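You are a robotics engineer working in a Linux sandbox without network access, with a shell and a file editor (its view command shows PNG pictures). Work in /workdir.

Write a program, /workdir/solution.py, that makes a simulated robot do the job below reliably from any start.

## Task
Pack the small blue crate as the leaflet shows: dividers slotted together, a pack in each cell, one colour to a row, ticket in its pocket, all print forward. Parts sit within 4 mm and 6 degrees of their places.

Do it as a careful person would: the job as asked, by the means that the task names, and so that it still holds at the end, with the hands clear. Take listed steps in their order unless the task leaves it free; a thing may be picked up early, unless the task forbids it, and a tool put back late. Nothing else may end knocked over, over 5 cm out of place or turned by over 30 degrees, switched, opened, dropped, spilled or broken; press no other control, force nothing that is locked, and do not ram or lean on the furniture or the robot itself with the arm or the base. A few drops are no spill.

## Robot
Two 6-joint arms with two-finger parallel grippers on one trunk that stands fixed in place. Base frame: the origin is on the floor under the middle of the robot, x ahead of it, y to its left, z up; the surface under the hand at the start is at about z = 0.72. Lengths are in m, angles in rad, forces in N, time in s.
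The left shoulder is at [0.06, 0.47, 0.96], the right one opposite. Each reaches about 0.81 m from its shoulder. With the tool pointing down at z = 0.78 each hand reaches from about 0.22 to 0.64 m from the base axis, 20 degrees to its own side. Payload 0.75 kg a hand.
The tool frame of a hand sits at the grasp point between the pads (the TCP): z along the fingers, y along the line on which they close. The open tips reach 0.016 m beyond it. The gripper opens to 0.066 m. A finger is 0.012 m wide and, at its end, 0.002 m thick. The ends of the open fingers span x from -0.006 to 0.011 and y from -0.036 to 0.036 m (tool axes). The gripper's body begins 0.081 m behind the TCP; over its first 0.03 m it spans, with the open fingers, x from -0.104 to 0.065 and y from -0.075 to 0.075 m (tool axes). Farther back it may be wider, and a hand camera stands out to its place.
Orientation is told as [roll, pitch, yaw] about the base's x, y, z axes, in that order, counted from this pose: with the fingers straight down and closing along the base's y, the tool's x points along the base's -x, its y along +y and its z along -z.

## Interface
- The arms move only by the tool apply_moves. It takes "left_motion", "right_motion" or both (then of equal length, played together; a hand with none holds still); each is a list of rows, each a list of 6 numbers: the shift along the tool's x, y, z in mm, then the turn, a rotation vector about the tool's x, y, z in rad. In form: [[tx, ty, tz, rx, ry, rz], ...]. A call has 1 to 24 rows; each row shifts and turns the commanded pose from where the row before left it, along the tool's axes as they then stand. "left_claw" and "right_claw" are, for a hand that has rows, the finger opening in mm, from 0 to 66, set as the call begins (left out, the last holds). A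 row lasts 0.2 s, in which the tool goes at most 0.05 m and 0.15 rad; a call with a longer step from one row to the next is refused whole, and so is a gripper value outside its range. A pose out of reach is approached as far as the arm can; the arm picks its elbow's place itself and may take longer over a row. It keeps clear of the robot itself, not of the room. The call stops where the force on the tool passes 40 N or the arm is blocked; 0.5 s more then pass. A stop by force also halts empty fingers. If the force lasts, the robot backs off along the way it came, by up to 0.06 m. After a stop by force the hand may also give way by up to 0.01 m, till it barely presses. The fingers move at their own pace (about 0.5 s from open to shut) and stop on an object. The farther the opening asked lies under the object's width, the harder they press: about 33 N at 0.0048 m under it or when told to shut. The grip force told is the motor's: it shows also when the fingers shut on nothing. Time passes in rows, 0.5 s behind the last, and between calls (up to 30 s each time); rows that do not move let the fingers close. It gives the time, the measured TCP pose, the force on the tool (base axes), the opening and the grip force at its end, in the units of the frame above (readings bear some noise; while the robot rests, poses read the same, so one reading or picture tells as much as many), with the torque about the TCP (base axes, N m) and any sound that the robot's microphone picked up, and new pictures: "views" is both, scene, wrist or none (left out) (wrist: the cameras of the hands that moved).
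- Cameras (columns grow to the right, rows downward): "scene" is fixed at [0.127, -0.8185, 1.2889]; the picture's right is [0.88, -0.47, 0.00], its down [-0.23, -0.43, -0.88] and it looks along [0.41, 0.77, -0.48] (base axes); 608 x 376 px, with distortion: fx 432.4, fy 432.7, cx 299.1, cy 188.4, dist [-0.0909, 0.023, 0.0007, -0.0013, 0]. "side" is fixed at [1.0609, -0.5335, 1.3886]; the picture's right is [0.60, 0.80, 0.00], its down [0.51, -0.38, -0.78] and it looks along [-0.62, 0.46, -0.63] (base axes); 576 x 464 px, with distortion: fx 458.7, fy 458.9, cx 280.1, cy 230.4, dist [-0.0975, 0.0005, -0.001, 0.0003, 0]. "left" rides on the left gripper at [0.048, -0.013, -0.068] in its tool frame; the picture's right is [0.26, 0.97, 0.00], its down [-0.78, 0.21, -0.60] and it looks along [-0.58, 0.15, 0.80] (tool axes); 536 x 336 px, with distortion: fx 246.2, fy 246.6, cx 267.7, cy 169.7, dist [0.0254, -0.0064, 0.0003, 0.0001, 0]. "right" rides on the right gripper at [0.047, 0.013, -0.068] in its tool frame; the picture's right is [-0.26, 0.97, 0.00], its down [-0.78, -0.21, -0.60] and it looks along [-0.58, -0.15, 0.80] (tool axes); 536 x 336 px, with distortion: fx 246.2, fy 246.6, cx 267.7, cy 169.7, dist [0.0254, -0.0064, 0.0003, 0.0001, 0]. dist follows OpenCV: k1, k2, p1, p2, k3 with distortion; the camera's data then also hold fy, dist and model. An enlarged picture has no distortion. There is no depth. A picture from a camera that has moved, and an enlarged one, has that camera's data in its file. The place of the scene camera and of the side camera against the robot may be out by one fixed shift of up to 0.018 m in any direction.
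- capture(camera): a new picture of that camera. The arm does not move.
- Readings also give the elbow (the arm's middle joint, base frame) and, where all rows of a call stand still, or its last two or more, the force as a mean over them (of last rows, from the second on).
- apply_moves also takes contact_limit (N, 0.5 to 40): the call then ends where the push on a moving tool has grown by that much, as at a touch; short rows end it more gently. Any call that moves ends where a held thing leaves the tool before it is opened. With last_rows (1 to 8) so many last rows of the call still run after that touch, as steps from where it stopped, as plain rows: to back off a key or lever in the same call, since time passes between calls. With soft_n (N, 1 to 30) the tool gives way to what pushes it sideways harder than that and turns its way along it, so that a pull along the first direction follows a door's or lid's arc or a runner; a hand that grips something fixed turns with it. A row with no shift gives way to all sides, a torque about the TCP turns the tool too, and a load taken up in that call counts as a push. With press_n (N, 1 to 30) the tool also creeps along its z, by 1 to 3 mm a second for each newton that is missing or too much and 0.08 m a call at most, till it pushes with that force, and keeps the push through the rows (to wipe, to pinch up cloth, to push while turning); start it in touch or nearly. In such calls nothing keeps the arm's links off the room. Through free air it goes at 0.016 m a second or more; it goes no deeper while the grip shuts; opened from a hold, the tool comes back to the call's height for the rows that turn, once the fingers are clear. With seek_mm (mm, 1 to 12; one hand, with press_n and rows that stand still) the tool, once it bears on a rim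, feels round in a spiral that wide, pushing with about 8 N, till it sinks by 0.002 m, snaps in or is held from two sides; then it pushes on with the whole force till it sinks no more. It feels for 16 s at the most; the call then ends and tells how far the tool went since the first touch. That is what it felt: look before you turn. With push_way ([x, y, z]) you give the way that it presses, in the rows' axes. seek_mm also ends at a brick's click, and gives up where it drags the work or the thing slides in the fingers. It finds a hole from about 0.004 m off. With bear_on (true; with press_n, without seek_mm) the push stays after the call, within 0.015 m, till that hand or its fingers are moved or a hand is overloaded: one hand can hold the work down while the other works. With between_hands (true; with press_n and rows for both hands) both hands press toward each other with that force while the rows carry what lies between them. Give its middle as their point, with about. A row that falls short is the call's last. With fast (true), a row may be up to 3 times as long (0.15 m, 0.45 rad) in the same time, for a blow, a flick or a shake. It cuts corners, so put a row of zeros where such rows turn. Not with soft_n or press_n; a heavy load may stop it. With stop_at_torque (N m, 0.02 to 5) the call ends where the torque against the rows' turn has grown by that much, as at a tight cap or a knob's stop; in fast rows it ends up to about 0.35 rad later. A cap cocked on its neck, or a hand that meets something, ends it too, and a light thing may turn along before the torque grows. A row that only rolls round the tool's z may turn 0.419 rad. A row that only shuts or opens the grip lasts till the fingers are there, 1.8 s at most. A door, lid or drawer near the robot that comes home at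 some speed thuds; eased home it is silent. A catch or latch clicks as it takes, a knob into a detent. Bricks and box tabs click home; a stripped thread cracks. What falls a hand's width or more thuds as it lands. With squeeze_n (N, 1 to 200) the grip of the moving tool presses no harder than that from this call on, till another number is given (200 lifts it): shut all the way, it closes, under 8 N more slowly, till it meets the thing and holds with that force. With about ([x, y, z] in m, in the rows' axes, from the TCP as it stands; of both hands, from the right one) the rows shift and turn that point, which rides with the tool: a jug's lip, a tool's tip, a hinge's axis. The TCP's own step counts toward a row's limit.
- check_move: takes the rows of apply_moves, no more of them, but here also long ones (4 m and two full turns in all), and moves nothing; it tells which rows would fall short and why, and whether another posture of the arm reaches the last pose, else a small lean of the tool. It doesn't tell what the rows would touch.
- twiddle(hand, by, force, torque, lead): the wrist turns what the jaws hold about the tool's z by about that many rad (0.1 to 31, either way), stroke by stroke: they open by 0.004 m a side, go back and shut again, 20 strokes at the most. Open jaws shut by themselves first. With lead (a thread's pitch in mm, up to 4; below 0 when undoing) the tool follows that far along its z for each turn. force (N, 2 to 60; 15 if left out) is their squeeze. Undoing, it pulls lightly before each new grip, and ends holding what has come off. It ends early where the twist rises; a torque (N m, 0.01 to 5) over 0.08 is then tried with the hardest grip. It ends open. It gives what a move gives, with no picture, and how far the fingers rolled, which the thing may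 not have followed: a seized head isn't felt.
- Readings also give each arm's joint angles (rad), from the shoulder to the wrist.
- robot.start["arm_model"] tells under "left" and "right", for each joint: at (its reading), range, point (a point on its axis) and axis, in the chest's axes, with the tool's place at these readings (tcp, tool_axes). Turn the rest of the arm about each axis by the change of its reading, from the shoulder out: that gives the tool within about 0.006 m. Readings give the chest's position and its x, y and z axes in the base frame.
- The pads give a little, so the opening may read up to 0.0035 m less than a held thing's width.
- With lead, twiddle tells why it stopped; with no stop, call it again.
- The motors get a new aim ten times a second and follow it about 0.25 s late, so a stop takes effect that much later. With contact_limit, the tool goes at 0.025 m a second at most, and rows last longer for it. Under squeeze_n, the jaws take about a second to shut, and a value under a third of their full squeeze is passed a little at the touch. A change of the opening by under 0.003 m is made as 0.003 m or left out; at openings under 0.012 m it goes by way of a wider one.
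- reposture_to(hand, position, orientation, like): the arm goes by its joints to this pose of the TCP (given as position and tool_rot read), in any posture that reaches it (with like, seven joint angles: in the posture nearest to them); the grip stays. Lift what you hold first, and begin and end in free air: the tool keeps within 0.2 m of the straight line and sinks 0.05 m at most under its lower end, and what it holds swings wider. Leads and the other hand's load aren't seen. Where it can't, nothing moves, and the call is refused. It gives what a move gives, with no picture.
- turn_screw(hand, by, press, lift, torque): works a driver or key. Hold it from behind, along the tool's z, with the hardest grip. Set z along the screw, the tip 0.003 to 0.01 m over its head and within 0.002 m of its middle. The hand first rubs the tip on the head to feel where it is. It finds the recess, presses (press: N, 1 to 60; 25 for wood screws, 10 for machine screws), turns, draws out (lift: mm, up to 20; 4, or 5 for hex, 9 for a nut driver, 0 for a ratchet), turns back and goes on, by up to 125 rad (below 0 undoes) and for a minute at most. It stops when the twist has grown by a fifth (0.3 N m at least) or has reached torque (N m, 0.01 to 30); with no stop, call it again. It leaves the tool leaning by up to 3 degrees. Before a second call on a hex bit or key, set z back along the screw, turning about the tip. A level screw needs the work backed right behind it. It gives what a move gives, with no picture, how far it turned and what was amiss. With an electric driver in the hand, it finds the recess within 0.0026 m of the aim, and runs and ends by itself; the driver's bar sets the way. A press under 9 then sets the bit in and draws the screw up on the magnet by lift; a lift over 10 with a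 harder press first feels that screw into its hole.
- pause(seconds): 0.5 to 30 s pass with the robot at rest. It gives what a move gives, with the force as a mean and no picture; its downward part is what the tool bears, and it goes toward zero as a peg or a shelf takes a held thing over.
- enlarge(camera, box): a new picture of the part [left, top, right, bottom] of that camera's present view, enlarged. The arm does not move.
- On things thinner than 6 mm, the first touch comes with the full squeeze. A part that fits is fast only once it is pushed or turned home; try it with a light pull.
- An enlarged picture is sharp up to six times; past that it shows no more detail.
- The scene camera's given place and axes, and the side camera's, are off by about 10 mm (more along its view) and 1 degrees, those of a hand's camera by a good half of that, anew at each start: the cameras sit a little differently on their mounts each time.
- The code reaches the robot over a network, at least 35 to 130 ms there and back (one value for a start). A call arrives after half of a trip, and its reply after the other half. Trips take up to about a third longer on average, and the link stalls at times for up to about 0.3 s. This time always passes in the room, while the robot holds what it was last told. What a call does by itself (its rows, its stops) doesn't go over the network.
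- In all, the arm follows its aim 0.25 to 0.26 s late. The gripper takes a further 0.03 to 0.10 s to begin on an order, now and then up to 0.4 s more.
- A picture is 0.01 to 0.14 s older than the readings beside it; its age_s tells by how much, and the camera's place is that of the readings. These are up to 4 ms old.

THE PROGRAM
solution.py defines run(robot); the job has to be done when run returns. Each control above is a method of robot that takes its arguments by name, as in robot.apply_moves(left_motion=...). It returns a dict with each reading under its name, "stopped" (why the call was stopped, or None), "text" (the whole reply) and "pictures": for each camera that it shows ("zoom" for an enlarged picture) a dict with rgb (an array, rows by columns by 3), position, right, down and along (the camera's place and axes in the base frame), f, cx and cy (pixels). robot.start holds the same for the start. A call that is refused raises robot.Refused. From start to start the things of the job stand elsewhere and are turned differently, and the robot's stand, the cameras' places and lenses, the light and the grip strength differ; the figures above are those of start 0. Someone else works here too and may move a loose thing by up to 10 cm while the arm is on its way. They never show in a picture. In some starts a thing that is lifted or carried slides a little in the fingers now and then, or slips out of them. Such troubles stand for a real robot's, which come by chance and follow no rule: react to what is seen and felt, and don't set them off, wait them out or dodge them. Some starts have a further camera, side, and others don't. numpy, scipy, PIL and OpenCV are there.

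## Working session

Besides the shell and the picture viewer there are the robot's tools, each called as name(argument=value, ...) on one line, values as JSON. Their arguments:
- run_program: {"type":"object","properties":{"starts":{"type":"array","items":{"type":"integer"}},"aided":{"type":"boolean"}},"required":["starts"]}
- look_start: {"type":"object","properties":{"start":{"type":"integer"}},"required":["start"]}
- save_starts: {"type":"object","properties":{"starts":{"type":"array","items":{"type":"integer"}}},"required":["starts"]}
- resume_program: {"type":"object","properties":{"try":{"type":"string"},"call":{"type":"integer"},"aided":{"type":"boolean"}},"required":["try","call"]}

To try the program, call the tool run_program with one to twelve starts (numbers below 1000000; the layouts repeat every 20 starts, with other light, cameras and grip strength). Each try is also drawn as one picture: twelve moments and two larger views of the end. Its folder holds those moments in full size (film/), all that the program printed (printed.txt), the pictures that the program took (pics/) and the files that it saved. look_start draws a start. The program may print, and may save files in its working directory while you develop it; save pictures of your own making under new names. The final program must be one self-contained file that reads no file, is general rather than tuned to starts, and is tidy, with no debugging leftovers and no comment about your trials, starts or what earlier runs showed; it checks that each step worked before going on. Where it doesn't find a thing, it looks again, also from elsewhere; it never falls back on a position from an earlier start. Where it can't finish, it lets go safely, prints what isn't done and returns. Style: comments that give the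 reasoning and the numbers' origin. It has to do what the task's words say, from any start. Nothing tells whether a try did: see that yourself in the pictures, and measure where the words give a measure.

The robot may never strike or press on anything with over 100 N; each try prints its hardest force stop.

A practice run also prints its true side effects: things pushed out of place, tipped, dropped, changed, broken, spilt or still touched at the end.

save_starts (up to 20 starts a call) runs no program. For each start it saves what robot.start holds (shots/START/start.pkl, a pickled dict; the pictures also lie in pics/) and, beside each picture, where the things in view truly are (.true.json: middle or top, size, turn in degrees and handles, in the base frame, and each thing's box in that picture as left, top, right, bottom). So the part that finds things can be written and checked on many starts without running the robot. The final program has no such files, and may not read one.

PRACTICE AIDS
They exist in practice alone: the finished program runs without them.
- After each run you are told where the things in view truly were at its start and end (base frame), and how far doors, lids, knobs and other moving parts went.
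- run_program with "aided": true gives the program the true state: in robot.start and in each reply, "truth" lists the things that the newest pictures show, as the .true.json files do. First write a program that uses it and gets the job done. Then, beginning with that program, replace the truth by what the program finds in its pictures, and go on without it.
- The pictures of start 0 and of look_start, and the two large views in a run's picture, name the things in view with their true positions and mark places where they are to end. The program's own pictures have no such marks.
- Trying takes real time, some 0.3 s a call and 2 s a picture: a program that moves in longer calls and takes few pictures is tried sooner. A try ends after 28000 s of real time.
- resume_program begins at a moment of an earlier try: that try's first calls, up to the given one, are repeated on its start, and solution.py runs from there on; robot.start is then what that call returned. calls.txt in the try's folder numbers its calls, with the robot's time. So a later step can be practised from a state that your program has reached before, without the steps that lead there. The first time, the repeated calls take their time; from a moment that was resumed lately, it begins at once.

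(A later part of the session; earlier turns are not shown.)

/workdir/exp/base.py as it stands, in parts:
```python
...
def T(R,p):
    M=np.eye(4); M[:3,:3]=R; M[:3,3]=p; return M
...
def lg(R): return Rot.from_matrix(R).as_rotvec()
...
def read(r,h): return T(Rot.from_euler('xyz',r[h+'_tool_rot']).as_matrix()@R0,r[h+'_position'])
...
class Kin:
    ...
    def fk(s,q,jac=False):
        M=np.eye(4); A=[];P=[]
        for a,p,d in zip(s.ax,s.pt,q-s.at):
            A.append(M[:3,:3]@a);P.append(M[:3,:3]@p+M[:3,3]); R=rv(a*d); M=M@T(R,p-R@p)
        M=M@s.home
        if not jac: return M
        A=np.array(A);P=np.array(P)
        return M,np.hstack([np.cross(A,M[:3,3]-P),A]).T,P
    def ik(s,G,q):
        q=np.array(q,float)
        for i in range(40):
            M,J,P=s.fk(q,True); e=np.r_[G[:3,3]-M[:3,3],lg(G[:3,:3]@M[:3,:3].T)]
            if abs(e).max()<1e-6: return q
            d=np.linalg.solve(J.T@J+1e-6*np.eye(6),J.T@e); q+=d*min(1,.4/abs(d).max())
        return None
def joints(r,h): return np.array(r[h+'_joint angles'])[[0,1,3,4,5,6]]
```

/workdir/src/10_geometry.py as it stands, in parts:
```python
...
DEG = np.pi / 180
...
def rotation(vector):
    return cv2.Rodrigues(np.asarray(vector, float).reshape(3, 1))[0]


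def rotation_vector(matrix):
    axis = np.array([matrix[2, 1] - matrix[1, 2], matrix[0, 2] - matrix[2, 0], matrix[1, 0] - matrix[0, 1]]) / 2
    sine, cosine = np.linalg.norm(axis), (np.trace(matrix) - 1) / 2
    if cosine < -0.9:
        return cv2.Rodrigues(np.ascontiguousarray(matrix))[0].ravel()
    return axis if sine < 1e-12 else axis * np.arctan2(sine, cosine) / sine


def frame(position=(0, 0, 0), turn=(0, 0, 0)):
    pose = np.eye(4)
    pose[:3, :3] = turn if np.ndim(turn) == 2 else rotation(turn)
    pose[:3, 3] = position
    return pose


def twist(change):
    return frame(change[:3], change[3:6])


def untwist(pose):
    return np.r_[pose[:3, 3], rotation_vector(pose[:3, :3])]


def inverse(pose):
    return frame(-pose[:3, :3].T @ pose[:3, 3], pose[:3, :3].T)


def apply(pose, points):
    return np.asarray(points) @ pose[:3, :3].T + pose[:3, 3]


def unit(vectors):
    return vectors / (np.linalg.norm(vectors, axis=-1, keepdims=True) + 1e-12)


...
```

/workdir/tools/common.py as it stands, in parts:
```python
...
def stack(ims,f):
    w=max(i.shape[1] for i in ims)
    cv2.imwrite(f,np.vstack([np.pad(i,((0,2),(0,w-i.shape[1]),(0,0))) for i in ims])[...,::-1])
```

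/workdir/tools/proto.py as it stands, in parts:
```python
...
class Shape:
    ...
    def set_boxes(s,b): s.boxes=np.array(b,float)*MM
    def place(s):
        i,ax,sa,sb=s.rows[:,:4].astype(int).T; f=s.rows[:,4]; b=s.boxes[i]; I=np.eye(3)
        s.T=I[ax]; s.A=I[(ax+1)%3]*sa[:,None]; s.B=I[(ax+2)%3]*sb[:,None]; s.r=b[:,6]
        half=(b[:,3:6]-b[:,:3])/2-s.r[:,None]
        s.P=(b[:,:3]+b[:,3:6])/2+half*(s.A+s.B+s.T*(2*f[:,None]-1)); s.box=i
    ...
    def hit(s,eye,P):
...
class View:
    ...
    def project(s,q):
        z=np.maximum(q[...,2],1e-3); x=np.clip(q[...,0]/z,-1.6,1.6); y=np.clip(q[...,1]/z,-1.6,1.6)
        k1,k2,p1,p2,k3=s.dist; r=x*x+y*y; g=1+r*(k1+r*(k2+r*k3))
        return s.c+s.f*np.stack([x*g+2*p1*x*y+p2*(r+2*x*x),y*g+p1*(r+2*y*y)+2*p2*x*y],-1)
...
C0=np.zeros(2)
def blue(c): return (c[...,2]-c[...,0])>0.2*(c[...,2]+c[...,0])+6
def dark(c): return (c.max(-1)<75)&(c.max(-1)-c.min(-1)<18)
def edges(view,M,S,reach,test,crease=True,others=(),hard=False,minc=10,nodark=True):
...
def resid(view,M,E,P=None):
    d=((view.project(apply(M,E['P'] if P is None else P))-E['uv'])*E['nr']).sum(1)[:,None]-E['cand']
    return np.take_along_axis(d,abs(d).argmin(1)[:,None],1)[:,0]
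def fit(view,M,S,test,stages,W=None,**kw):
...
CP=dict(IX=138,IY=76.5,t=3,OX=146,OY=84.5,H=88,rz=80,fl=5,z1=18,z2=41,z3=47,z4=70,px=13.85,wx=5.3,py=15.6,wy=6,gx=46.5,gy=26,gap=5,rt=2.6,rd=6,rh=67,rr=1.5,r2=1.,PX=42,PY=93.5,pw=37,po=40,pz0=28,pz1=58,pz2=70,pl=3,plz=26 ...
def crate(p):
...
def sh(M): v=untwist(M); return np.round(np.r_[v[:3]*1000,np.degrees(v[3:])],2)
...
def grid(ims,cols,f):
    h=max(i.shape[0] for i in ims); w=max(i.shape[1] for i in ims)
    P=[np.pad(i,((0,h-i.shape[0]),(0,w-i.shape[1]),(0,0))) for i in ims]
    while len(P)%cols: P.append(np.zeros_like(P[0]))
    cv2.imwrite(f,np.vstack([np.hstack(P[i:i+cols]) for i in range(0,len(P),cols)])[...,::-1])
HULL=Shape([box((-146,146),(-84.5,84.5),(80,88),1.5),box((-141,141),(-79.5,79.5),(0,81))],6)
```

run_program(starts=[1,4,9,10,12,16], aided=true)

```text
start 1: the program ran to its end; ended at 125 s after 127 calls; force stops 0; side effects: none; picture: runs/006_start1/film.png
truly, at the start (base frame, m): small crate middle [0.419, -0.106, 0.764], turned -9.0 degrees; long divider middle [0.453, -0.311, 0.765], turned 19.0 degrees; short divider middle [0.48, -0.387, 0.765], turned 19.0 degrees; long divider middle [0.467, -0.349, 0.765], turned 19.0 degrees; short divider middle [0.493, -0.424, 0.765], turned 19.0 degrees; order ticket middle [0.507, -0.463, 0.766], turned 19.0 degrees; garlic pack middle [0.396, 0.26, 0.794], turned -82.0 degrees; garlic pack middle [0.49, 0.167, 0.794], turned -81.0 degrees; garlic pack middle [0.301, 0.352, 0.794], turned -84.0 degrees; salted pack middle [0.455, 0.378, 0.794], turned -78.0 degrees; salted pack middle [0.336, 0.141, 0.794], turned -79.0 degrees; salted pack middle [0.378, 0.365, 0.794], turned -81.0 degrees; chilli pack middle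 [0.319, 0.247, 0.794], turned -78.0 degrees; chilli pack middle [0.413, 0.154, 0.794], turned -84.0 degrees; chilli pack middle [0.473, 0.272, 0.794], turned -79.0 degrees; flavour tray middle [0.396, 0.26, 0.727], turned -81.0 degrees
truly, at the end (base frame, m): small crate middle [0.419, -0.106, 0.764], turned -9.0 degrees; long divider middle [0.453, -0.311, 0.765], turned 19.0 degrees; short divider middle [0.48, -0.387, 0.765], turned 19.0 degrees; long divider middle [0.467, -0.349, 0.765], turned 19.0 degrees; short divider middle [0.493, -0.424, 0.765], turned 19.0 degrees; order ticket middle [0.507, -0.463, 0.766], turned 19.0 degrees; garlic pack middle [0.396, 0.26, 0.794], turned -82.0 degrees; garlic pack middle [0.49, 0.167, 0.794], turned -81.0 degrees; garlic pack middle [0.301, 0.352, 0.794], turned -84.0 degrees; salted pack middle [0.455, 0.378, 0.794], turned -78.0 degrees; salted pack middle [0.336, 0.141, 0.794], turned -79.0 degrees; salted pack middle [0.378, 0.365, 0.794], turned -81.0 degrees; chilli pack middle [0.319, 0.247, 0.794], turned -78.0 degrees; chilli pack middle [0.413, 0.154, 0.794], turned -84.0 degrees; chilli pack middle [0.473, 0.272, 0.794], turned -79.0 degrees; bench scale tare button middle [0.524, 0.529, 0.747], slid to -0.0 (shut 0.0, open 0.002)
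truly, parts that move: bench scale tare button slides from 0 (shut) to 2 (open) mm: -0 at the start, -0 to -0 on the way, -0 at the end

start 4: the program ran to its end; ended at 115 s after 127 calls; force stops 0; side effects: none; picture: runs/006_start4/film.png
truly, at the start (base frame, m): small crate middle [0.428, -0.103, 0.764], turned -86.0 degrees; long divider middle [0.442, -0.318, 0.765], turned -2.0 degrees; short divider middle [0.438, -0.398, 0.765], turned -2.0 degrees; long divider middle [0.44, -0.358, 0.765], turned -2.0 degrees; short divider middle [0.437, -0.438, 0.765], turned -2.0 degrees; order ticket middle [0.435, -0.479, 0.766], turned -2.0 degrees; garlic pack middle [0.392, 0.241, 0.794], turned -83.0 degrees; garlic pack middle [0.484, 0.146, 0.794], turned -82.0 degrees; garlic pack middle [0.299, 0.336, 0.794], turned -85.0 degrees; salted pack middle [0.454, 0.358, 0.794], turned -79.0 degrees; salted pack middle [0.329, 0.124, 0.794], turned -80.0 degrees; salted pack middle [0.376, 0.347, 0.794], turned -82.0 degrees; chilli pack middle [0.314, 0.23, 0.794], turned -79.0 degrees; chilli pack middle [0.407, 0.135, 0.794], turned -85.0 degrees; chilli pack middle [0.469, 0.252, 0.794], turned -80.0 degrees; flavour tray middle [0.392, 0.241, 0.727], turned -82.0 degrees
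truly, at the end (base frame, m): small crate middle [0.428, -0.103, 0.764], turned -86.0 degrees; long divider middle [0.442, -0.318, 0.765], turned -2.0 degrees; short divider middle [0.438, -0.398, 0.765], turned -2.0 degrees; long divider middle [0.44, -0.358, 0.765], turned -2.0 degrees; short divider middle [0.437, -0.438, 0.765], turned -2.0 degrees; order ticket middle [0.435, -0.479, 0.766], turned -2.0 degrees; garlic pack middle [0.392, 0.241, 0.794], turned -83.0 degrees; garlic pack middle [0.484, 0.146, 0.794], turned -82.0 degrees; garlic pack middle [0.299, 0.336, 0.794], turned -85.0 degrees; salted pack middle [0.454, 0.358, 0.794], turned -79.0 degrees; salted pack middle [0.329, 0.124, 0.794], turned -80.0 degrees; salted pack middle [0.376, 0.347, 0.794], turned -82.0 degrees; chilli pack middle [0.314, 0.23, 0.794], turned -79.0 degrees; chilli pack middle [0.407, 0.135, 0.794], turned -85.0 degrees; chilli pack middle [0.469, 0.252, 0.794], turned -80.0 degrees; divider stand middle [0.438, -0.398, 0.734], turned -92.0 degrees
truly, parts that move: bench scale tare button slides from 0 (shut) to 2 (open) mm: -0 at the start, -0 to -0 on the way, -0 at the end

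start 9: the program ran to its end; ended at 118 s after 127 calls; force stops 0; side effects: none; picture: runs/006_start9/film.png
truly, at the start (base frame, m): small crate middle [0.381, -0.146, 0.764], turned 166.0 degrees; long divider middle [0.374, -0.327, 0.765], turned 5.0 degrees; short divider middle [0.381, -0.406, 0.765], turned 5.0 degrees; long divider middle [0.378, -0.366, 0.765], turned 5.0 degrees; short divider middle [0.385, -0.446, 0.765], turned 5.0 degrees; order ticket middle [0.389, -0.487, 0.766], turned 5.0 degrees; garlic pack middle [0.344, 0.226, 0.794], turned -85.0 degrees; garlic pack middle [0.434, 0.129, 0.794], turned -83.0 degrees; garlic pack middle [0.254, 0.323, 0.794], turned -86.0 degrees; salted pack middle [0.409, 0.341, 0.794], turned -80.0 degrees; salted pack middle [0.279, 0.111, 0.794], turned -82.0 degrees; salted pack middle [0.332, 0.332, 0.794], turned -83.0 degrees; chilli pack middle [0.267, 0.217, 0.794], turned -80.0 degrees; chilli pack middle [0.356, 0.12, 0.794], turned -86.0 degrees; chilli pack middle [0.421, 0.235, 0.794], turned -82.0 degrees; flavour tray middle [0.344, 0.226, 0.727], turned -83.0 degrees
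truly, at the end (base frame, m): small crate middle [0.381, -0.146, 0.764], turned 166.0 degrees; long divider middle [0.374, -0.327, 0.765], turned 5.0 degrees; short divider middle [0.381, -0.406, 0.765], turned 5.0 degrees; long divider middle [0.378, -0.366, 0.765], turned 5.0 degrees; short divider middle [0.385, -0.446, 0.765], turned 5.0 degrees; order ticket middle [0.389, -0.487, 0.766], turned 5.0 degrees; garlic pack middle [0.344, 0.226, 0.794], turned -85.0 degrees; garlic pack middle [0.434, 0.129, 0.794], turned -83.0 degrees; garlic pack middle [0.254, 0.323, 0.794], turned -86.0 degrees; salted pack middle [0.409, 0.341, 0.794], turned -80.0 degrees; salted pack middle [0.279, 0.111, 0.794], turned -82.0 degrees; salted pack middle [0.332, 0.332, 0.794], turned -83.0 degrees; chilli pack middle [0.267, 0.217, 0.794], turned -80.0 degrees; chilli pack middle [0.356, 0.12, 0.794], turned -86.0 degrees; chilli pack middle [0.421, 0.235, 0.794], turned -82.0 degrees; divider stand middle [0.381, -0.406, 0.734], turned -85.0 degrees
truly, parts that move: bench scale tare button slides from 0 (shut) to 2 (open) mm: -0 at the start, -0 to -0 on the way, -0 at the end

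start 10: the program ran to its end; ended at 114 s after 127 calls; force stops 0; side effects: none; picture: runs/006_start10/film.png
truly, at the start (base frame, m): small crate middle [0.381, 0.025, 0.764], turned 16.0 degrees; long divider middle [0.384, -0.172, 0.765], turned 13.0 degrees; short divider middle [0.402, -0.25, 0.765], turned 13.0 degrees; long divider middle [0.393, -0.211, 0.765], turned 13.0 degrees; short divider middle [0.411, -0.289, 0.765], turned 13.0 degrees; order ticket middle [0.42, -0.328, 0.766], turned 13.0 degrees; garlic pack middle [0.347, 0.413, 0.794], turned -80.0 degrees; garlic pack middle [0.445, 0.324, 0.794], turned -78.0 degrees; garlic pack middle [0.249, 0.502, 0.794], turned -81.0 degrees; salted pack middle [0.401, 0.534, 0.794], turned -75.0 degrees; salted pack middle [0.293, 0.292, 0.794], turned -77.0 degrees; salted pack middle [0.325, 0.518, 0.794], turned -78.0 degrees; chilli pack middle [0.271, 0.397, 0.794], turned -75.0 degrees; chilli pack middle [0.369, 0.308, 0.794], turned -81.0 degrees; chilli pack middle [0.423, 0.429, 0.794], turned -77.0 degrees; flavour tray middle [0.347, 0.413, 0.727], turned -78.0 degrees
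truly, at the end (base frame, m): small crate middle [0.381, 0.025, 0.764], turned 16.0 degrees; long divider middle [0.384, -0.172, 0.765], turned 13.0 degrees; short divider middle [0.402, -0.25, 0.765], turned 13.0 degrees; long divider middle [0.393, -0.211, 0.765], turned 13.0 degrees; short divider middle [0.411, -0.289, 0.765], turned 13.0 degrees; order ticket middle [0.42, -0.328, 0.766], turned 13.0 degrees; garlic pack middle [0.347, 0.413, 0.794], turned -80.0 degrees; garlic pack middle [0.445, 0.324, 0.794], turned -78.0 degrees; garlic pack middle [0.249, 0.502, 0.794], turned -81.0 degrees; salted pack middle [0.401, 0.534, 0.794], turned -75.0 degrees; salted pack middle [0.293, 0.292, 0.794], turned -77.0 degrees; salted pack middle [0.325, 0.518, 0.794], turned -78.0 degrees; chilli pack middle [0.271, 0.397, 0.794], turned -75.0 degrees; chilli pack middle [0.369, 0.308, 0.794], turned -81.0 degrees; chilli pack middle [0.423, 0.429, 0.794], turned -77.0 degrees; flavour tray middle [0.347, 0.413, 0.727], turned -78.0 degrees

start 12: the program ran to its end; ended at 115 s after 127 calls; force stops 0; side effects: none; picture: runs/006_start12/film.png
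truly, at the start (base frame, m): small crate middle [0.348, -0.026, 0.764], turned -174.0 degrees; long divider middle [0.365, -0.272, 0.765], turned 10.0 degrees; short divider middle [0.378, -0.351, 0.765], turned 10.0 degrees; long divider middle [0.371, -0.312, 0.765], turned 10.0 degrees; short divider middle [0.384, -0.39, 0.765], turned 10.0 degrees; order ticket middle [0.391, -0.431, 0.766], turned 10.0 degrees; garlic pack middle [0.336, 0.302, 0.794], turned -76.0 degrees; garlic pack middle [0.439, 0.22, 0.794], turned -74.0 degrees; garlic pack middle [0.232, 0.384, 0.794], turned -77.0 degrees; salted pack middle [0.382, 0.426, 0.794], turned -71.0 degrees; salted pack middle [0.289, 0.178, 0.794], turned -73.0 degrees; salted pack middle [0.307, 0.405, 0.794], turned -74.0 degrees; chilli pack middle [0.26, 0.281, 0.794], turned -71.0 degrees; chilli pack middle [0.364, 0.199, 0.794], turned -77.0 degrees; chilli pack middle [0.411, 0.323, 0.794], turned -73.0 degrees; flavour tray middle [0.336, 0.302, 0.727], turned -74.0 degrees
truly, at the end (base frame, m): small crate middle [0.348, -0.026, 0.764], turned -174.0 degrees; long divider middle [0.365, -0.272, 0.765], turned 10.0 degrees; short divider middle [0.378, -0.351, 0.765], turned 10.0 degrees; long divider middle [0.371, -0.312, 0.765], turned 10.0 degrees; short divider middle [0.384, -0.39, 0.765], turned 10.0 degrees; order ticket middle [0.391, -0.431, 0.766], turned 10.0 degrees; garlic pack middle [0.336, 0.302, 0.794], turned -76.0 degrees; garlic pack middle [0.439, 0.22, 0.794], turned -74.0 degrees; garlic pack middle [0.232, 0.384, 0.794], turned -77.0 degrees; salted pack middle [0.382, 0.426, 0.794], turned -71.0 degrees; salted pack middle [0.289, 0.178, 0.794], turned -73.0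 degrees; salted pack middle [0.307, 0.405, 0.794], turned -74.0 degrees; chilli pack middle [0.26, 0.281, 0.794], turned -71.0 degrees; chilli pack middle [0.364, 0.199, 0.794], turned -77.0 degrees; chilli pack middle [0.411, 0.323, 0.794], turned -73.0 degrees; bench scale tare button middle [0.474, 0.579, 0.747], slid to -0.0 (shut 0.0, open 0.002)
truly, parts that move: bench scale tare button slides from 0 (shut) to 2 (open) mm: -0 at the start, -0 to -0 on the way, -0 at the end

start 16: the program ran to its end; ended at 127 s after 127 calls; force stops 0; side effects: none; picture: runs/006_start16/film.png
truly, at the start (base frame, m): small crate middle [0.361, -0.01, 0.764], turned -83.0 degrees; long divider middle [0.387, -0.22, 0.765], turned -1.0 degrees; short divider middle [0.386, -0.3, 0.765], turned -1.0 degrees; long divider middle [0.387, -0.26, 0.765], turned -1.0 degrees; short divider middle [0.385, -0.34, 0.765], turned -1.0 degrees; order ticket middle [0.384, -0.38, 0.766], turned -1.0 degrees; garlic pack middle [0.343, 0.329, 0.794], turned -84.0 degrees; garlic pack middle [0.433, 0.233, 0.794], turned -83.0 degrees; garlic pack middle [0.252, 0.426, 0.794], turned -86.0 degrees; salted pack middle [0.407, 0.445, 0.794], turned -80.0 degrees; salted pack middle [0.279, 0.213, 0.794], turned -81.0 degrees; salted pack middle [0.329, 0.435, 0.794], turned -83.0 degrees; chilli pack middle [0.265, 0.32, 0.794], turned -80.0 degrees; chilli pack middle [0.356, 0.223, 0.794], turned -86.0 degrees; chilli pack middle [0.42, 0.339, 0.794], turned -81.0 degrees; flavour tray middle [0.343, 0.329, 0.727], turned -83.0 degrees
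truly, at the end (base frame, m): small crate middle [0.361, -0.01, 0.764], turned -83.0 degrees; long divider middle [0.387, -0.22, 0.765], turned -1.0 degrees; short divider middle [0.386, -0.3, 0.765], turned -1.0 degrees; long divider middle [0.387, -0.26, 0.765], turned -1.0 degrees; short divider middle [0.385, -0.34, 0.765], turned -1.0 degrees; order ticket middle [0.384, -0.38, 0.766], turned -1.0 degrees; garlic pack middle [0.343, 0.329, 0.794], turned -84.0 degrees; garlic pack middle [0.433, 0.233, 0.794], turned -83.0 degrees; garlic pack middle [0.252, 0.426, 0.794], turned -86.0 degrees; salted pack middle [0.407, 0.445, 0.794], turned -80.0 degrees; salted pack middle [0.279, 0.213, 0.794], turned -81.0 degrees; salted pack middle [0.329, 0.435, 0.794], turned -83.0 degrees; chilli pack middle [0.265, 0.32, 0.794], turned -80.0 degrees; chilli pack middle [0.356, 0.223, 0.794], turned -86.0 degrees; chilli pack middle [0.42, 0.339, 0.794], turned -81.0 degrees; bench scale tare button middle [0.474, 0.629, 0.747], slid to -0.0 (shut 0.0, open 0.002)
truly, parts that move: bench scale tare button slides from 0 (shut) to 2 (open) mm: -0 at the start, -0 to -0 on the way, -0 at the end
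```

```bash
cd /workdir; ls runs; du -sh runs; df -h . | tail -1
```

```text
002_start1
003_start10
004_start14
005_start14
006_start1
006_start10
006_start12
006_start16
006_start4
006_start9
408M	runs
/dev/vda        252G  1.9G   80G   3% /
```

```bash
cd /workdir && cat >> tools/proto.py <<'E'
def coarse(view,M,S,test,span=40):
    m=np.where(test(view.rgb),1.,np.where(dark(view.rgb),0,-1.)).astype(np.float32); m=cv2.GaussianBlur(m,(0,0),span/10)
    eye=inverse(M)[:3,3]; v=eye-S.P; idx=np.flatnonzero(((v*S.A).sum(1)>0)!=((v*S.B).sum(1)>0))
    n=unit(np.cross(v[idx],S.T[idx])); n*=np.sign((n*(S.A+S.B)[idx]).sum(1))[:,None]; P=S.P[idx]+n*S.r[idx,None]
    ok=np.isinf(S.hit(eye,P+n*.002)); P=P[ok]; n=n[ok]
    best=[]
    a=np.linspace(-span,span,17)/view.f[0]
    Rs=np.array([rotation([x,y,z]) for x in a for y in a for z in(-.06,0,.06)])
    q=apply(M,P); d=(n@M[:3,:3].T)*q[:,2:]*span/6/view.f[0]
    def val(Q):
        uv=view.project(np.einsum('rij,nj->rni',Rs,Q)).astype(np.float32); return cv2.remap(m,uv[...,0],uv[...,1],cv2.INTER_LINEAR)
    sc=(val(q-d)-val(q+d)).mean(1)
    return frame(turn=Rs[sc.argmax()])@M
E
cat > tools/m5.py <<'E'
from proto import *
import os,sys
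cp=pickle.load(open('tools/cp.pkl','rb')) if os.path.exists('tools/cp.pkl') else CP
if 'c0' in cp: C0[:]=cp['c0']
S=Shape(crate(cp),7)
out=[]
for run in ['006_start1','006_start4','006_start9','006_start10','006_start12','006_start16','004_start14','005_start14']:
  L=pickle.load(open(f'runs/{run}/log.pkl','rb'))
  t=[x for x in json.load(open(f"shots/{run.split('start')[1]}/pics/000_side.true.json"))['things'] if x['name']=='small crate'][0]
  C=frame([*t['centre'][:2],0.72],[0,0,t['yaw']*DEG])@frame([0,.0045,0]); qs=[];good={}
  for i,e in enumerate(L):
    for p in e['pics']:
        v=View(p)
        if blue(v.rgb).mean()<0.04: continue
        M0=inverse(v.told)@C; k=min(v.f[0]/246,3); res=[]
        if p['box'] is not None and p['cam'] in('left','right'): res=[fit(v,last,S,blue,[(8,None),(4,None),(3,None),(2,None)],W=1/np.array([.001]*3+[.003]*3))]
        else:
            for M1 in [M0]+[g@M0 for g in good.get(p['cam'],[])[-2:]]:
                res.append(fit(v,coarse(v,M1,HULL,blue,40*k),S,blue,[(14*k,HULL),(9*k,HULL),(6,HULL),(5,None),(4,None),(3,None),(2,None)]))
                res.append(fit(v,M1,S,blue,[(9*k,HULL),(6,None),(4,None),(3,None),(2,None)]))
                if max(r[2] for r in res)>.7: break
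        M,E,q=max(res,key=lambda r:r[2]); last=M
        if q>.4: good.setdefault(p['cam'],[]).append(M@inverse(M0))
        out.append(dict(run=run,i=i,p=p,M=M,q=q,C=C,tag=e['tag'],r=e['r'],cmd=e['cmd'])); qs.append(q)
  print(run,' '.join('%d'%(100*q) for q in qs))
pickle.dump(out,open('tools/m5.pkl','wb'))
E
python3 tools/m5.py
cat > tools/m6.py <<'E'
from proto import *
import os
D=[d for d in pickle.load(open('tools/m5.pkl','rb')) if d['q']>.45 and d['tag']not in('small','claw')]
cp=pickle.load(open('tools/cp.pkl','rb')) if os.path.exists('tools/cp.pkl') else dict(CP)
if 'c0' in cp: C0[:]=cp['c0']
names=[k for k in CP if k not in('H','OX','fl','r2')]+['cx','cy','bias']
V=[View(d['p']) for d in D]; print(len(D)); bias=0
for it in range(5):
    S=Shape(crate(cp),6); dP=[];dr=[]
    for n in names[:-3]:
        c=dict(cp);c[n]+=.01; P0,r0=S.P,S.r; S.set_boxes(crate(c));S.place(); dP.append((S.P-P0)/.01);dr.append((S.r-r0)/.01); S.set_boxes(crate(cp));S.place()
    H=np.eye(len(names))*.5;g=np.zeros(len(names)); rs=[]
    for d,v in zip(D,V):
        d['M'],E,q=fit(v,d['M'],S,blue,[(3,None),(2,None)]); M=d['M']
        if d['p']['box']: E=edges(v,M,S,4,blue)
        r=resid(v,M,E); f=lambda M,P:((v.project(apply(M,P)))*E['nr']).sum(1); f0=f(M,E['P'])
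        Jp=np.stack([(f(twist(e*1e-6)@M,E['P'])-f0)/1e-6 for e in np.eye(6)],1)
        Jm=np.stack([(f(M,E['P']+.01*(a[E['idx']]+E['off']*b[E['idx'],None]))-f0)/.01 for a,b in zip(dP,dr)]+[E['nr'][:,0],E['nr'][:,1],E['free']*1.],1)
        sc=1.2 if d['p']['box'] else .6
        w=(abs(r)<50)/(1+(r/sc)**2)**2*(3 if d['p']['box'] else 1)*np.where(E['free'],1,.3); rs.append(r[abs(r)<1])
        A=Jp.T@(Jp*w[:,None]);Bm=Jp.T@(Jm*w[:,None]); X=np.linalg.solve(A,np.c_[Bm,Jp.T@(w*r)])
        H+=Jm.T@(Jm*w[:,None])-Bm.T@X[:,:-1]; g+=Jm.T@(w*r)-Bm.T@X[:,-1]
    x=-np.linalg.solve(H,g); sd=np.sqrt(np.diag(np.linalg.inv(H)))
    for n,a in zip(names[:-3],x): cp[n]+=a
    for v in V: v.c=v.c+x[-3:-1]
    C0+=x[-3:-1]
    print(np.concatenate(rs).std(),len(np.concatenate(rs)),C0,x[-1])
print(', '.join('%s=%.2f(%.2f)'%(n,cp[n],s) for n,s in zip(names[:-3],sd)))
cp['c0']=C0
pickle.dump(cp,open('tools/cp.pkl','wb'))
E
python3 tools/m6.py
```

```text
006_start1 49 54 54 59 66 62 69 65 65 65 64 64 65 59 55 51 47 53 52 56 59 67 58 56 54 48 63 72 50 64 54 66 60 53 57 57 61 59 60 57 59 58 58 52 50 47 47 61 53 65 61 66 52 55 57 57 62 66 67 46
006_start4 78 63 64 61 61 61 61 60 62 58 62 59 61 54 44 36 31 69 77 70 67 65 70 70 79 70 64 64 66 71 60 62 66 65 71 69 76 72 71 72 69 71 71 69 69 63 64 69 71 72 70 70 65 75 76 56 73 58 63 70
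006_start9 60 60 64 78 74 75 76 75 75 74 75 75 74 68 51 42 38 67 66 70 78 63 66 72 54 76 69 77 76 63 62 58 61 54 60 56 62 59 63 59 59 58 61 57 53 47 46 60 54 54 59 68 61 57 51 60 62 57 55 53
006_start10 73 57 62 61 73 70 74 70 71 69 74 70 73 67 61 54 52 67 77 77 70 79 72 78 69 67 71 60 66 66 65 63 59 60 61 61 62 63 63 59 61 61 62 52 49 47 51 51 50 60 62 64 62 67 60 59 56 64 69 70
006_start12 64 51 58 70 53 55 53 54 52 55 53 55 54 50 45 47 41 54 58 50 57 57 47 59 54 59 58 54 56 50 47 65 64 63 61 59 62 58 62 61 61 60 60 54 41 34 27 60 64 61 68 61 63 58 59 54 54 71 72 52
006_start16 65 59 57 69 64 59 67 61 63 61 61 63 61 57 53 51 50 69 76 73 73 63 71 66 78 68 59 63 57 71 68 59 52 65 65 65 65 66 65 65 64 64 66 60 55 44 35 70 70 67 70 57 64 65 68 66 65 59 70 55
004_start14 56 51 38 24 0 52 63 61 58 16 39
005_start14 62 65 67 75 21 48 47 45 31 55 54 45 73 44 70 78 56 46 36 31 69 20 40 25 46 80 78 49 81 73
244
0.38386798595150573 174187 [-0.259 -0.24 ] -0.08302067562035641
0.36006233727677 176809 [-0.374 -0.337] -0.0909422806382972
0.3523909732477323 177148 [-0.412 -0.372] -0.09499168756027804
0.34968150915624646 178042 [-0.426 -0.386] -0.09525491342691061
0.34894166393134124 178117 [-0.428 -0.381] -0.09464027236230883
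IX=138.00(0.03), IY=76.52(0.02), t=3.47(0.02), OY=84.47(0.02), rz=79.20(0.08), z1=18.01(0.05), z2=41.06(0.03), z3=47.04(0.04), z4=70.16(0.03), px=13.90(0.00), wx=5.43(0.02), py=15.50(0.00), wy=5.51(0.02), gx=46.14(0.03), gy=25.65(0.02), gap=4.19(0.04), rt=3.55(0.04), rd=5.00(0.03), rh=66.23(0.07), rr=0.84(0.06), PX=42.31(0.27), PY=93.37(0.04), pw=36.36(0.16), po=40.23(0.07), pz0=28.77(0.49), pz1=61.64(0.23), pz2=71.17(0.19), pl=1.12(0.21), plz=25.35(0.45)
```

```bash
cd /workdir && sed -i "s/('H','OX','fl','r2')/('H','OX','fl')/" tools/m6.py && python3 tools/m5.py >/dev/null && python3 tools/m6.py | tail -2 && python3 tools/m5.py | tail -3 && cat > tools/m7.py <<'E'
from proto import *
cp=pickle.load(open('tools/cp.pkl','rb')); C0[:]=cp['c0']; S=Shape(crate(cp),2)
D=[d for d in pickle.load(open('tools/m5.pkl','rb')) if d['run']=='005_start14' and d['p']['box']]
ims=[]
for d in D[3:9]:
    v=View(d['p']); M=d['M']
    if d['p']['cam']=='scene': M=D[1]['M']
    M,E,q=fit(v,M,S,blue,[(5,None),(3,None),(3,None)],W=1/np.array([.001]*3+[.003]*3))
    v.p['rgb']=(255*(v.p['rgb']/255.)**.6).astype(np.uint8)
    im=v.p['rgb'].copy(); r=resid(v,M,E)
    for p,e in zip(v.project(apply(M,E['P'])),r): im[int(round(p[1])),int(round(p[0]))]=(0,255,0) if abs(e)<1 else (255,0,0)
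    ims.append(im)
grid(ims,3,'v/a.png')
E
python3 tools/m7.py
```

```text
0.3466124084747989 176941 [-0.432 -0.37 ] -0.10428731242590264
IX=137.97(0.03), IY=76.51(0.02), t=3.50(0.02), OY=84.47(0.02), rz=79.14(0.08), z1=18.01(0.05), z2=41.06(0.03), z3=47.03(0.04), z4=70.15(0.03), px=13.90(0.00), wx=5.48(0.02), py=15.50(0.00), wy=5.51(0.02), gx=46.01(0.02), gy=25.60(0.02), gap=4.48(0.04), rt=3.11(0.04), rd=4.57(0.04), rh=65.71(0.08), rr=0.87(0.06), r2=-0.01(0.09), PX=42.39(0.27), PY=93.17(0.04), pw=36.60(0.15), po=40.02(0.07), pz0=31.34(0.39), pz1=62.03(0.19), pz2=71.26(0.19), pl=0.05(0.20), plz=25.77(0.54)
006_start16 65 60 58 71 67 61 70 63 65 62 64 65 62 60 57 53 51 69 79 76 75 66 73 67 80 70 62 65 57 72 68 61 55 67 65 66 64 66 66 65 64 63 66 60 55 45 35 71 71 66 70 59 66 66 70 67 66 59 72 59
004_start14 55 53 38 25 0 55 64 64 76 11 35
005_start14 63 70 77 78 22 50 58 40 10 62 61 57 76 61 74 80 61 46 43 30 74 19 39 25 47 81 82 51 82 80
```

View /workdir/v/a.png

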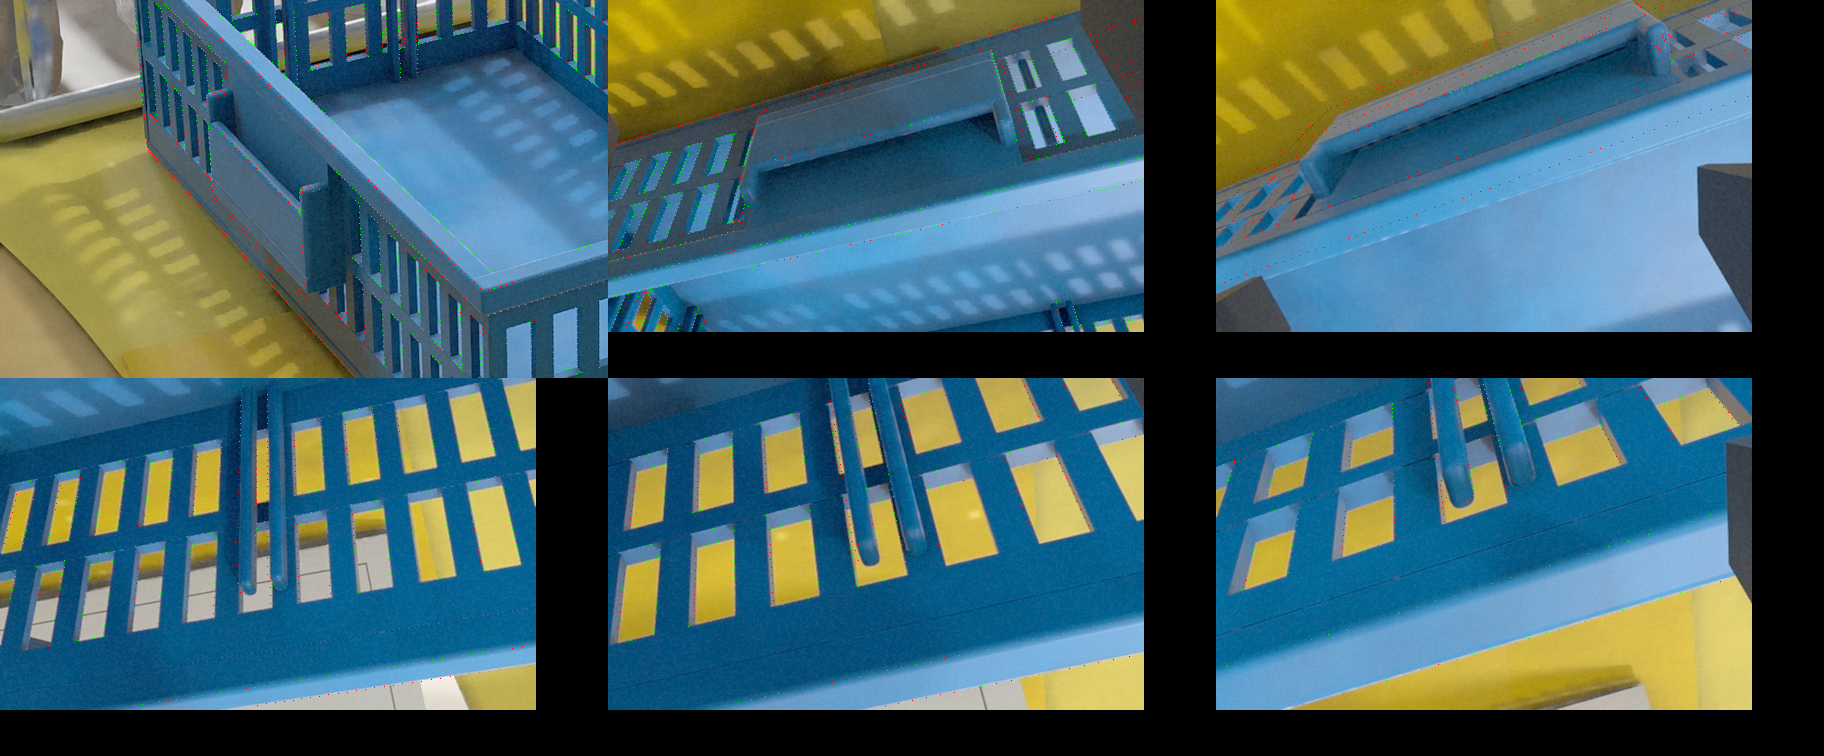

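```bash
cd /workdir && cat > tools/m8.py <<'E'
exec(open('exp/base.py').read())
from proto import *
D=[d for d in pickle.load(open('tools/m5.pkl','rb')) if d['q']>.4 and d['p']['box'] is None and d['p']['cam'] in('left','right') and d['run'][2]=='6']
out=[]
for run in sorted(set(d['run'] for d in D)):
    st=pickle.load(open(f"shots/{run.split('start')[1]}/start.pkl",'rb'))
    for h in('right','left'):
        K=Kin(st,h); dd=[d for d in D if d['run']==run and d['p']['cam']==h]
        Xs=[inverse(read(d['r'],h))@View(d['p']).told for d in dd]
        xs=np.array([untwist(inverse(Xs[0])@x) for x in Xs]); X=Xs[0]@twist(xs.mean(0))
        if run=='006_start4': print(h,sh(X),xs.std(0)*1000)
        for d in dd:
            tool=View(d['p']).told@inverse(X); q=K.ik(tool,joints(d['r'],h)); true=d['C']@inverse(d['M'])@inverse(X)
            qc=K.ik(d['cmd'],q); qt=K.ik(true,q)
            if run=='006_start4' and h=='right': print(d['tag'],q.round(2),((true[:3,3]-tool[:3,3])*1000).round(1),np.degrees(lg(true[:3,:3]@tool[:3,:3].T)).round(2),((q-qc)*1000).round())
            out.append(dict(run=run,h=h,q=q,qc=qc,X=X,M=d['M'],C=d['C'],tag=d['tag'],i=d['i'],tool=tool))
pickle.dump(out,open('tools/m8.pkl','wb'))
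E
python3 tools/m8.py
```

```text
right [ 46.91  12.64 -68.07 -25.69 -33.43 100.78] [0.531 0.366 0.331 0.823 1.26  0.803]
look [0.86 0.62 0.9  0.01 1.53 1.8 ] [ 5.3 -9.5 -5.1] [-1.26  0.12 -3.36] [ 4. -1. -8. -1.  6. -5.]
look [0.98 0.36 1.17 0.   1.52 1.5 ] [ 8.8 -7.  -4.7] [-1.36  0.22 -3.39] [ 3. 25. -4. -4. -5. 13.]
look [ 0.9   0.71  0.76 -0.01  1.8   0.96] [ 8.9 -4.6 -4.4] [-1.69 -0.26 -3.48] [ 2. -2. -9.  2.  7.  6.]
look [ 0.87  0.38  0.99 -0.05  1.89  0.07] [ 6.5  0.9 -5.1] [-1.59 -0.21 -3.55] [  4.  32. -22.  -2.   6.   4.]
look [ 0.75  0.14  1.85  0.01  0.93 -0.25] [ 4.9  1.8 -4.4] [-0.81  0.92 -2.89] [ 2. 17. -2. -2. -0.  5.]
small [ 0.74  0.12  1.88  0.01  0.92 -0.25] [ 5.   1.7 -4.5] [-0.74  0.96 -2.9 ] [ 2. 18. -4. -2. -0.  6.]
small [ 0.75  0.12  1.83  0.01  0.94 -0.25] [ 5.1  1.6 -4.5] [-0.7   0.99 -2.89] [ -3. -15.  14.   2.  -7.  -1.]
small [ 0.75  0.12  1.85  0.01  0.93 -0.2 ] [ 5.3  1.4 -4.6] [-0.69  0.94 -2.88] [ 3.  5. -3. -3. -1.  2.]
small [ 0.75  0.12  1.85  0.01  0.93 -0.3 ] [ 4.6  1.8 -4.7] [-0.71  0.91 -2.89] [ 1.  5. -2.  1. -1.  0.]
small [ 0.77  0.12  1.86 -0.06  0.91 -0.19] [ 5.2  1.4 -4.3] [-0.6   0.81 -2.89] [-3. 11. -2.  3. -6. -7.]
small [ 0.72  0.12  1.86  0.07  0.94 -0.31] [ 4.6  2.1 -4.6] [-0.84  1.07 -2.84] [ 2. -4. 15. -3. -9.  3.]
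small [ 0.75  0.13  1.82 -0.    0.99 -0.24] [ 5.   1.6 -4.5] [-0.81  0.86 -2.98] [ -3. -12.   8.   4.  -2.  -8.]
small [ 0.74  0.11  1.89  0.03  0.87 -0.26] [ 4.9  1.7 -4.5] [-0.63  1.05 -2.79] [ 3. 19. -7. -4.  4.  6.]
claw [ 0.74  0.11  1.86  0.01  0.92 -0.25] [ 5.   1.9 -3.9] [-0.74  1.02 -2.91] [-2. -6. 10.  1. -6. -4.]
claw [ 0.74  0.11  1.86  0.01  0.93 -0.25] [ 5.3  1.7 -3.9] [-0.75  1.09 -2.92] [-1. -6.  8.  1. -1. -3.]
look [ 1.14 -0.1   1.82 -0.31  1.4  -0.39] [ 4.   2.4 -5.2] [-0.47 -0.54 -3.32] [-1. 12. 12. -5. -5. 10.]
look [ 0.96  0.34  1.04 -0.33  1.81 -0.93] [ 1.3  2.7 -5.4] [-0.77 -0.71 -3.63] [  1. -12.   9.   0.  -5.   2.]
look [ 0.69  0.45  0.94 -0.01  1.72 -1.46] [-2.3  1.7 -5. ] [-1.28  0.61 -3.56] [-2. -5. -5.  2.  4.  1.]
look [ 0.9  -0.16  1.95 -0.3   1.01 -1.32] [-0.8  1.5 -6.9] [-0.16  0.53 -3.09] [-0. 12. -4. -4.  4.  6.]
look [ 0.6   0.4   1.31  0.18  1.31 -1.89] [-5.1  1.2 -4.5] [-1.42  1.35 -3.09] [ -0. -11.   5.  -2.  -3.  -1.]
look [ 0.84  0.21  1.45 -0.18  1.39 -1.29] [-1.8  1.  -6.3] [-0.8  -0.06 -3.35] [-5. 22. -9.  5. -4. -5.]
look [ 0.82  0.67  0.98 -0.13  1.6  -1.13] [-0.6  1.8 -4.9] [-1.51 -0.35 -3.38] [ 3. -3. -4. -4.  6. -2.]
look [ 1.    0.41  1.13 -0.31  1.62 -0.71] [ 2.5  2.9 -5.8] [-0.74 -0.65 -3.48] [ -2.  35. -24.   3.   9.  -6.]
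look [ 0.7   0.41  0.92 -0.    1.84 -0.75] [ 0.5  2.6 -5.3] [-1.27  0.1  -3.55] [ 0. -9.  4.  1. -2. -0.]
look [ 0.66  0.24  1.69  0.15  1.02 -0.29] [ 4.6  1.5 -4.7] [-0.94  1.21 -2.82] [ 3. 22. -6.  0.  2. -7.]
look [0.44 0.36 1.44 0.47 1.43 0.14] [ 4.3 -0.3 -6.1] [-1.93  1.81 -2.57] [  2. -11.   9.   2.  -3.  -8.]
look [0.72 0.62 1.06 0.18 1.45 1.08] [ 6.8 -6.2 -5.9] [-1.75  0.75 -3.13] [  0. -10.   6.   2.  -3.  -3.]
look [0.87 0.58 0.76 0.16 1.71 1.75] [ 5.9 -8.5 -6.3] [-1.59  0.57 -3.36] [ -1.  25. -13.   3.  14.  -2.]
left [ 47.48 -13.12 -66.73 -31.24 -23.97  72.48] [0.344 0.254 0.194 0.609 0.928 0.693]
```

```bash
cd /workdir && cat > tools/m9.py <<'E'
exec(open('exp/base.py').read())
from proto import *
import sys
D=[d for d in pickle.load(open('tools/m8.pkl','rb')) if d['tag']!='claw']
def grav(K,q):
    M,J,P=K.fk(q,True); A=J[3:].T; tcp=M[:3,3]
    coms=[(1,(P[1]+P[2])/2,.8),(2,(P[2]+P[3])/2,.3),(3,(P[3]+P[4])/2,.4),(5,P[4]+(tcp-P[4])*.4-.012*M[:3,0],.75)]
    return np.array([sum(np.dot(A[j],np.cross(c-P[j],[0,0,-9.81*m])) for k,c,m in coms if k>=j) for j in range(6)])
for opts in (['o'],['o','g'],['o','g','b'],['o','g','b','k'],['o','g','b','B'],['o','g','b','l'],['o','g','b','f'],['o','g','b','k','B','l']):
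  allr=[]
  for run in sorted(set(d['run'] for d in D)):
    st=pickle.load(open(f"shots/{run.split('start')[1]}/start.pkl",'rb')); K={h:Kin(st,h) for h in('left','right')}
    dd=[d for d in D if d['run']==run]
    for a,d in zip([dd[0]]+dd,dd): d['g']=grav(K[d['h']],d['q']); d['s']=np.tanh((d['q']-a['q'])/.003)
    sig=dict(x=[.01]*3+[.02]*3,o=[.05]*6,g=[.02]*6,b=[.005]*6,k=[.02]*6,B=[.005]*3+[.01]*3,l=[.005]*6,f=[.3]*6)
    keys=['x']+opts; S=np.r_[.0004,.0004,.004,np.tile(np.concatenate([sig[k] for k in keys]),2)]
    def parts(x):
        x=x*S; return x[:3],{h:dict(zip(keys,v)) for h,v in zip(('right','left'),x[3:].reshape(2,-1,6))}
    def res(x,raw=False):
        c,Pm=parts(x); R=[]; z=np.zeros(6)
        for d in dd:
            p=Pm[d['h']]; q=d['q']+p['o']+p.get('g',z)*d['g']+p.get('b',z)*d['s']+p.get('k',z)*(d['q']-K[d['h']].at)+p.get('f',z)*(d['q']-d['qc'])
            F,J,P=K[d['h']].fk(q,True)
            if 'l' in p:
                l=p['l']; F[:3,3]+=unit(P[2]-P[1])*l[0]+unit(P[4]-P[2])*l[1]+J[3:,1]*l[2]+J[3:,4]*l[3]
            F=twist(p.get('B',z))@F
            true=d['C']@frame([c[0],c[1],0],[0,0,c[2]])@inverse(d['M'])@inverse(twist(p['x'])@d['X'])
            R.append(np.r_[true[:3,3]-F[:3,3],rotation_vector(true[:3,:3]@F[:3,:3].T)])
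        R=np.array(R)
        return R if raw else np.r_[(R/([.0003]*3+[.0015]*3)).ravel(),x]
    s=least_squares(res,np.zeros(len(S)),max_nfev=4); R=res(s.x,True); allr.append(R)
    if len(opts) in(6,) or opts==['o','g','b']:
        c,Pm=parts(s.x)
        for h in Pm: print(run[4:],h[0],' '.join(k+str((v*1000).round(1)) for k,v in Pm[h].items() if (k in 'xogb')==(len(opts)==3)))
  print(opts,np.concatenate(allr).std(0)*1000,np.median(abs(np.concatenate(allr)),0)*1480)
E
python3 tools/m9.py
```

```text
['o'] [0.564 0.617 0.633 2.376 2.172 1.162] [0.467 0.462 0.546 1.66  1.648 0.941]
['o', 'g'] [0.557 0.599 0.566 2.223 2.22  1.152] [0.443 0.446 0.369 1.73  1.542 0.81 ]
start1 r x[-0.3 -2.2 -7.9  4.4 -9.   5.6] o[ -2.3   3.8 -19.4  -6.5  -1.9  35. ] g[ 0.  -0.5  5.9 -3.2  0.8 20.9] b[ 0.5 -0.4  0.   0.5 -0.1  0.2]
start1 l x[  2.1  -2.4 -12.3  -9.2 -12.    0.3] o[ -2.4 -11.5   4.8  19.3 -16.5  -1.9] g[ 0.   1.  -1.   3.2  1.8 10.4] b[ 0.4  0.3 -0.1  0.2 -0.2  0.2]
start10 r x[-2.6 -1.9 11.1  0.  -2.   2. ] o[-13.4 -16.9  25.1  47.8  -0.5  12.2] g[ 0.   1.  -5.1  9.6 10.6 -3.4] b[ 0.2 -0.4 -0.   0.6  0.1  0.4]
start10 l x[-2.1  1.6  8.3 -7.1 -9.9 -2.7] o[  2.5  -4.6  38.1 -13.8  15.5  16.9] g[  0.    0.3 -14.3  13.9  20.8  43.5] b[-0.3 -0.  -0.3 -0.8 -0.6 -0.5]
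start12 r x[ 5.5 -0.3  0.5  7.7  5.5  1.7] o[ 10.9  -1.9 -21.8 -39.4   8.3  10.5] g[ 0.   1.1  7.3 -7.9  3.7  4.9] b[ 0.5 -0.3 -0.2  0.1 -0.7  0. ]
start12 l x[-3.1 -0.8  3.   9.5  5.2 -4.8] o[-11.2  -1.4  16.1  41.8  -1.9  29.7] g[ 0.   0.1 -4.7 -4.6 -4.8 14.6] b[-0.1  0.1 -0.1  0.  -0.2 -0.1]
start16 r x[-2.3 -5.9  2.2  9.8 -6.7 -4.3] o[  1.  -11.6  17.3  -8.4 -13.7 -27. ] g[ 0.   0.3 -2.1  6.6  3.4  3.3] b[-0.   0.1  0.3 -0.1  0.2  0.3]
start16 l x[ 0.3 -2.8 -7.8 -4.  -2.6  2.6] o[ 31.   11.1  19.5 -65.8 -12.8 -16.4] g[ 0.  -0.7 -8.1 -1.1  7.9 16.7] b[ 0.8  1.9  0.9  0.6  0.1 -0.1]
start4 r x[-6.6  0.1  2.4 -1.4 -0.8  7.9] o[ -4.4   8.7  -3.6 -14.5  15.1  49.7] g[-0.  -0.8  2.  -8.  -7.4  5.1] b[-0.2 -0.2 -0.  -0.5  0.  -0.3]
start4 l x[-2.4 -2.3 -7.3  5.4 -0.9  4.9] o[  2.3  -6.5  -5.1  12.4 -16.8 -30.7] g[ 0.   0.5  1.6  2.  -4.6  1.5] b[-0.   0.1 -0.2 -0.1 -0.   0. ]
start9 r x[ 1.6  0.9  0.3 -8.1  0.6 -2.5] o[ -2.8  -4.9  12.3   4.4 -18.6 -15.9] g[-0.  -0.1 -1.3  4.  -3.5 -0.5] b[0.4 0.3 0.2 0.3 0.2 0.3]
start9 l x[ 0.7 -1.5  1.8 -1.4  0.9 -2.9] o[ 20.3 -13.   -6.7 -29.9 -31.3  18. ] g[  0.    1.2   2.4  10.    1.2 -13.3] b[ 0.3 -0.1  0.1  0.7  0.3  0.3]
['o', 'g', 'b'] [0.543 0.595 0.546 2.229 2.174 1.186] [0.413 0.452 0.37  1.736 1.523 0.86 ]
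['o', 'g', 'b', 'k'] [0.519 0.555 0.535 2.202 2.107 1.277] [0.399 0.424 0.399 1.704 1.416 0.953]
['o', 'g', 'b', 'B'] [0.424 0.463 0.373 1.933 1.713 0.95 ] [0.335 0.359 0.259 1.696 1.26  0.707]
['o', 'g', 'b', 'l'] [0.5   0.517 0.438 1.978 1.894 1.167] [0.377 0.389 0.342 1.573 1.381 0.885]
['o', 'g', 'b', 'f'] [0.513 0.593 0.503 2.197 2.044 1.231] [0.41  0.428 0.357 1.849 1.503 0.92 ]
start1 r k[-1.7  5.1  4.  10.1  2.9 -0. ] B[-1.1 -1.6 -0.4 -2.2 -1.2 -2.8] l[ 0.4 -1.7  1.9  1.1  0.   0. ]
start1 l k[ 2.4 -0.   6.8  1.2  2.4  0.2] B[ 2.2  2.6  2.9  0.3 -2.3 -3.4] l[-0.6 -2.9 -0.7 -0.6  0.   0. ]
start10 r k[5.  0.4 7.4 0.3 4.9 0.7] B[-4.9  5.6 -0.4  2.4  9.1 -8.3] l[-2.  -2.9 -0.2  0.2 -0.   0. ]
start10 l k[ 4.3 17.2 14.5  3.6 14.8  1. ] B[-8.7  8.2 -1.  14.  21.6 17.3] l[-3.6 -6.4  1.   0.1  0.   0. ]
start12 r k[ -9.5 -30.5 -16.6  -3.3 -17.5  -0. ] B[  8.3 -11.9  -3.5  -7.5 -12.   12.8] l[ 5.3  3.8 -1.6 -1.2 -0.  -0. ]
start12 l k[-1.5 -7.1  2.8  0.7  0.9 -0.4] B[ 0.8  4.6  4.3  0.9 -2.3  0. ] l[ 0.2 -0.3  0.8  0.2  0.   0. ]
start16 r k[-1.  -4.6 -9.5 -1.2 -5.8 -0.5] B[-2.1  1.3  0.2  2.3  0.9 -3.4] l[ 1.5  2.7 -0.3 -0.6 -0.  -0. ]
start16 l k[-4.5  3.2 -0.1  3.3 -0.3 -0.3] B[-0.4  5.2 -0.2  6.3 -6.4  0.9] l[-0.6  0.2  2.  -1.   0.   0. ]
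start4 r k[ 2.7 -3.7  1.1  3.1  1.6  0.2] B[ 1.2 -1.4 -3.  -3.2 -0.6  2. ] l[ 0.4 -0.1 -2.6 -0.1  0.  -0. ]
start4 l k[1.  4.2 8.  1.6 8.7 0.5] B[ 0.6  2.2  4.5 -0.2 -2.5 -0.6] l[-1.3 -1.1 -1.5  1.8  0.   0. ]
start9 r k[-0.6  5.1 -4.7  0.5 -1.5  0.1] B[-2.5 -0.2  0.9  2.5  2.  -4.6] l[2.1 1.2 0.3 0.3 0.  0. ]
start9 l k[-7.6 -3.5 -0.5  4.5  3.  -0.2] B[-4.3  1.   5.4 -2.1 -2.5  7.5] l[ 2.1  1.5 -0.7  0.   0.   0. ]
['o', 'g', 'b', 'k', 'B', 'l'] [0.378 0.433 0.346 1.853 1.64  0.952] [0.309 0.349 0.25  1.595 1.18  0.769]
```

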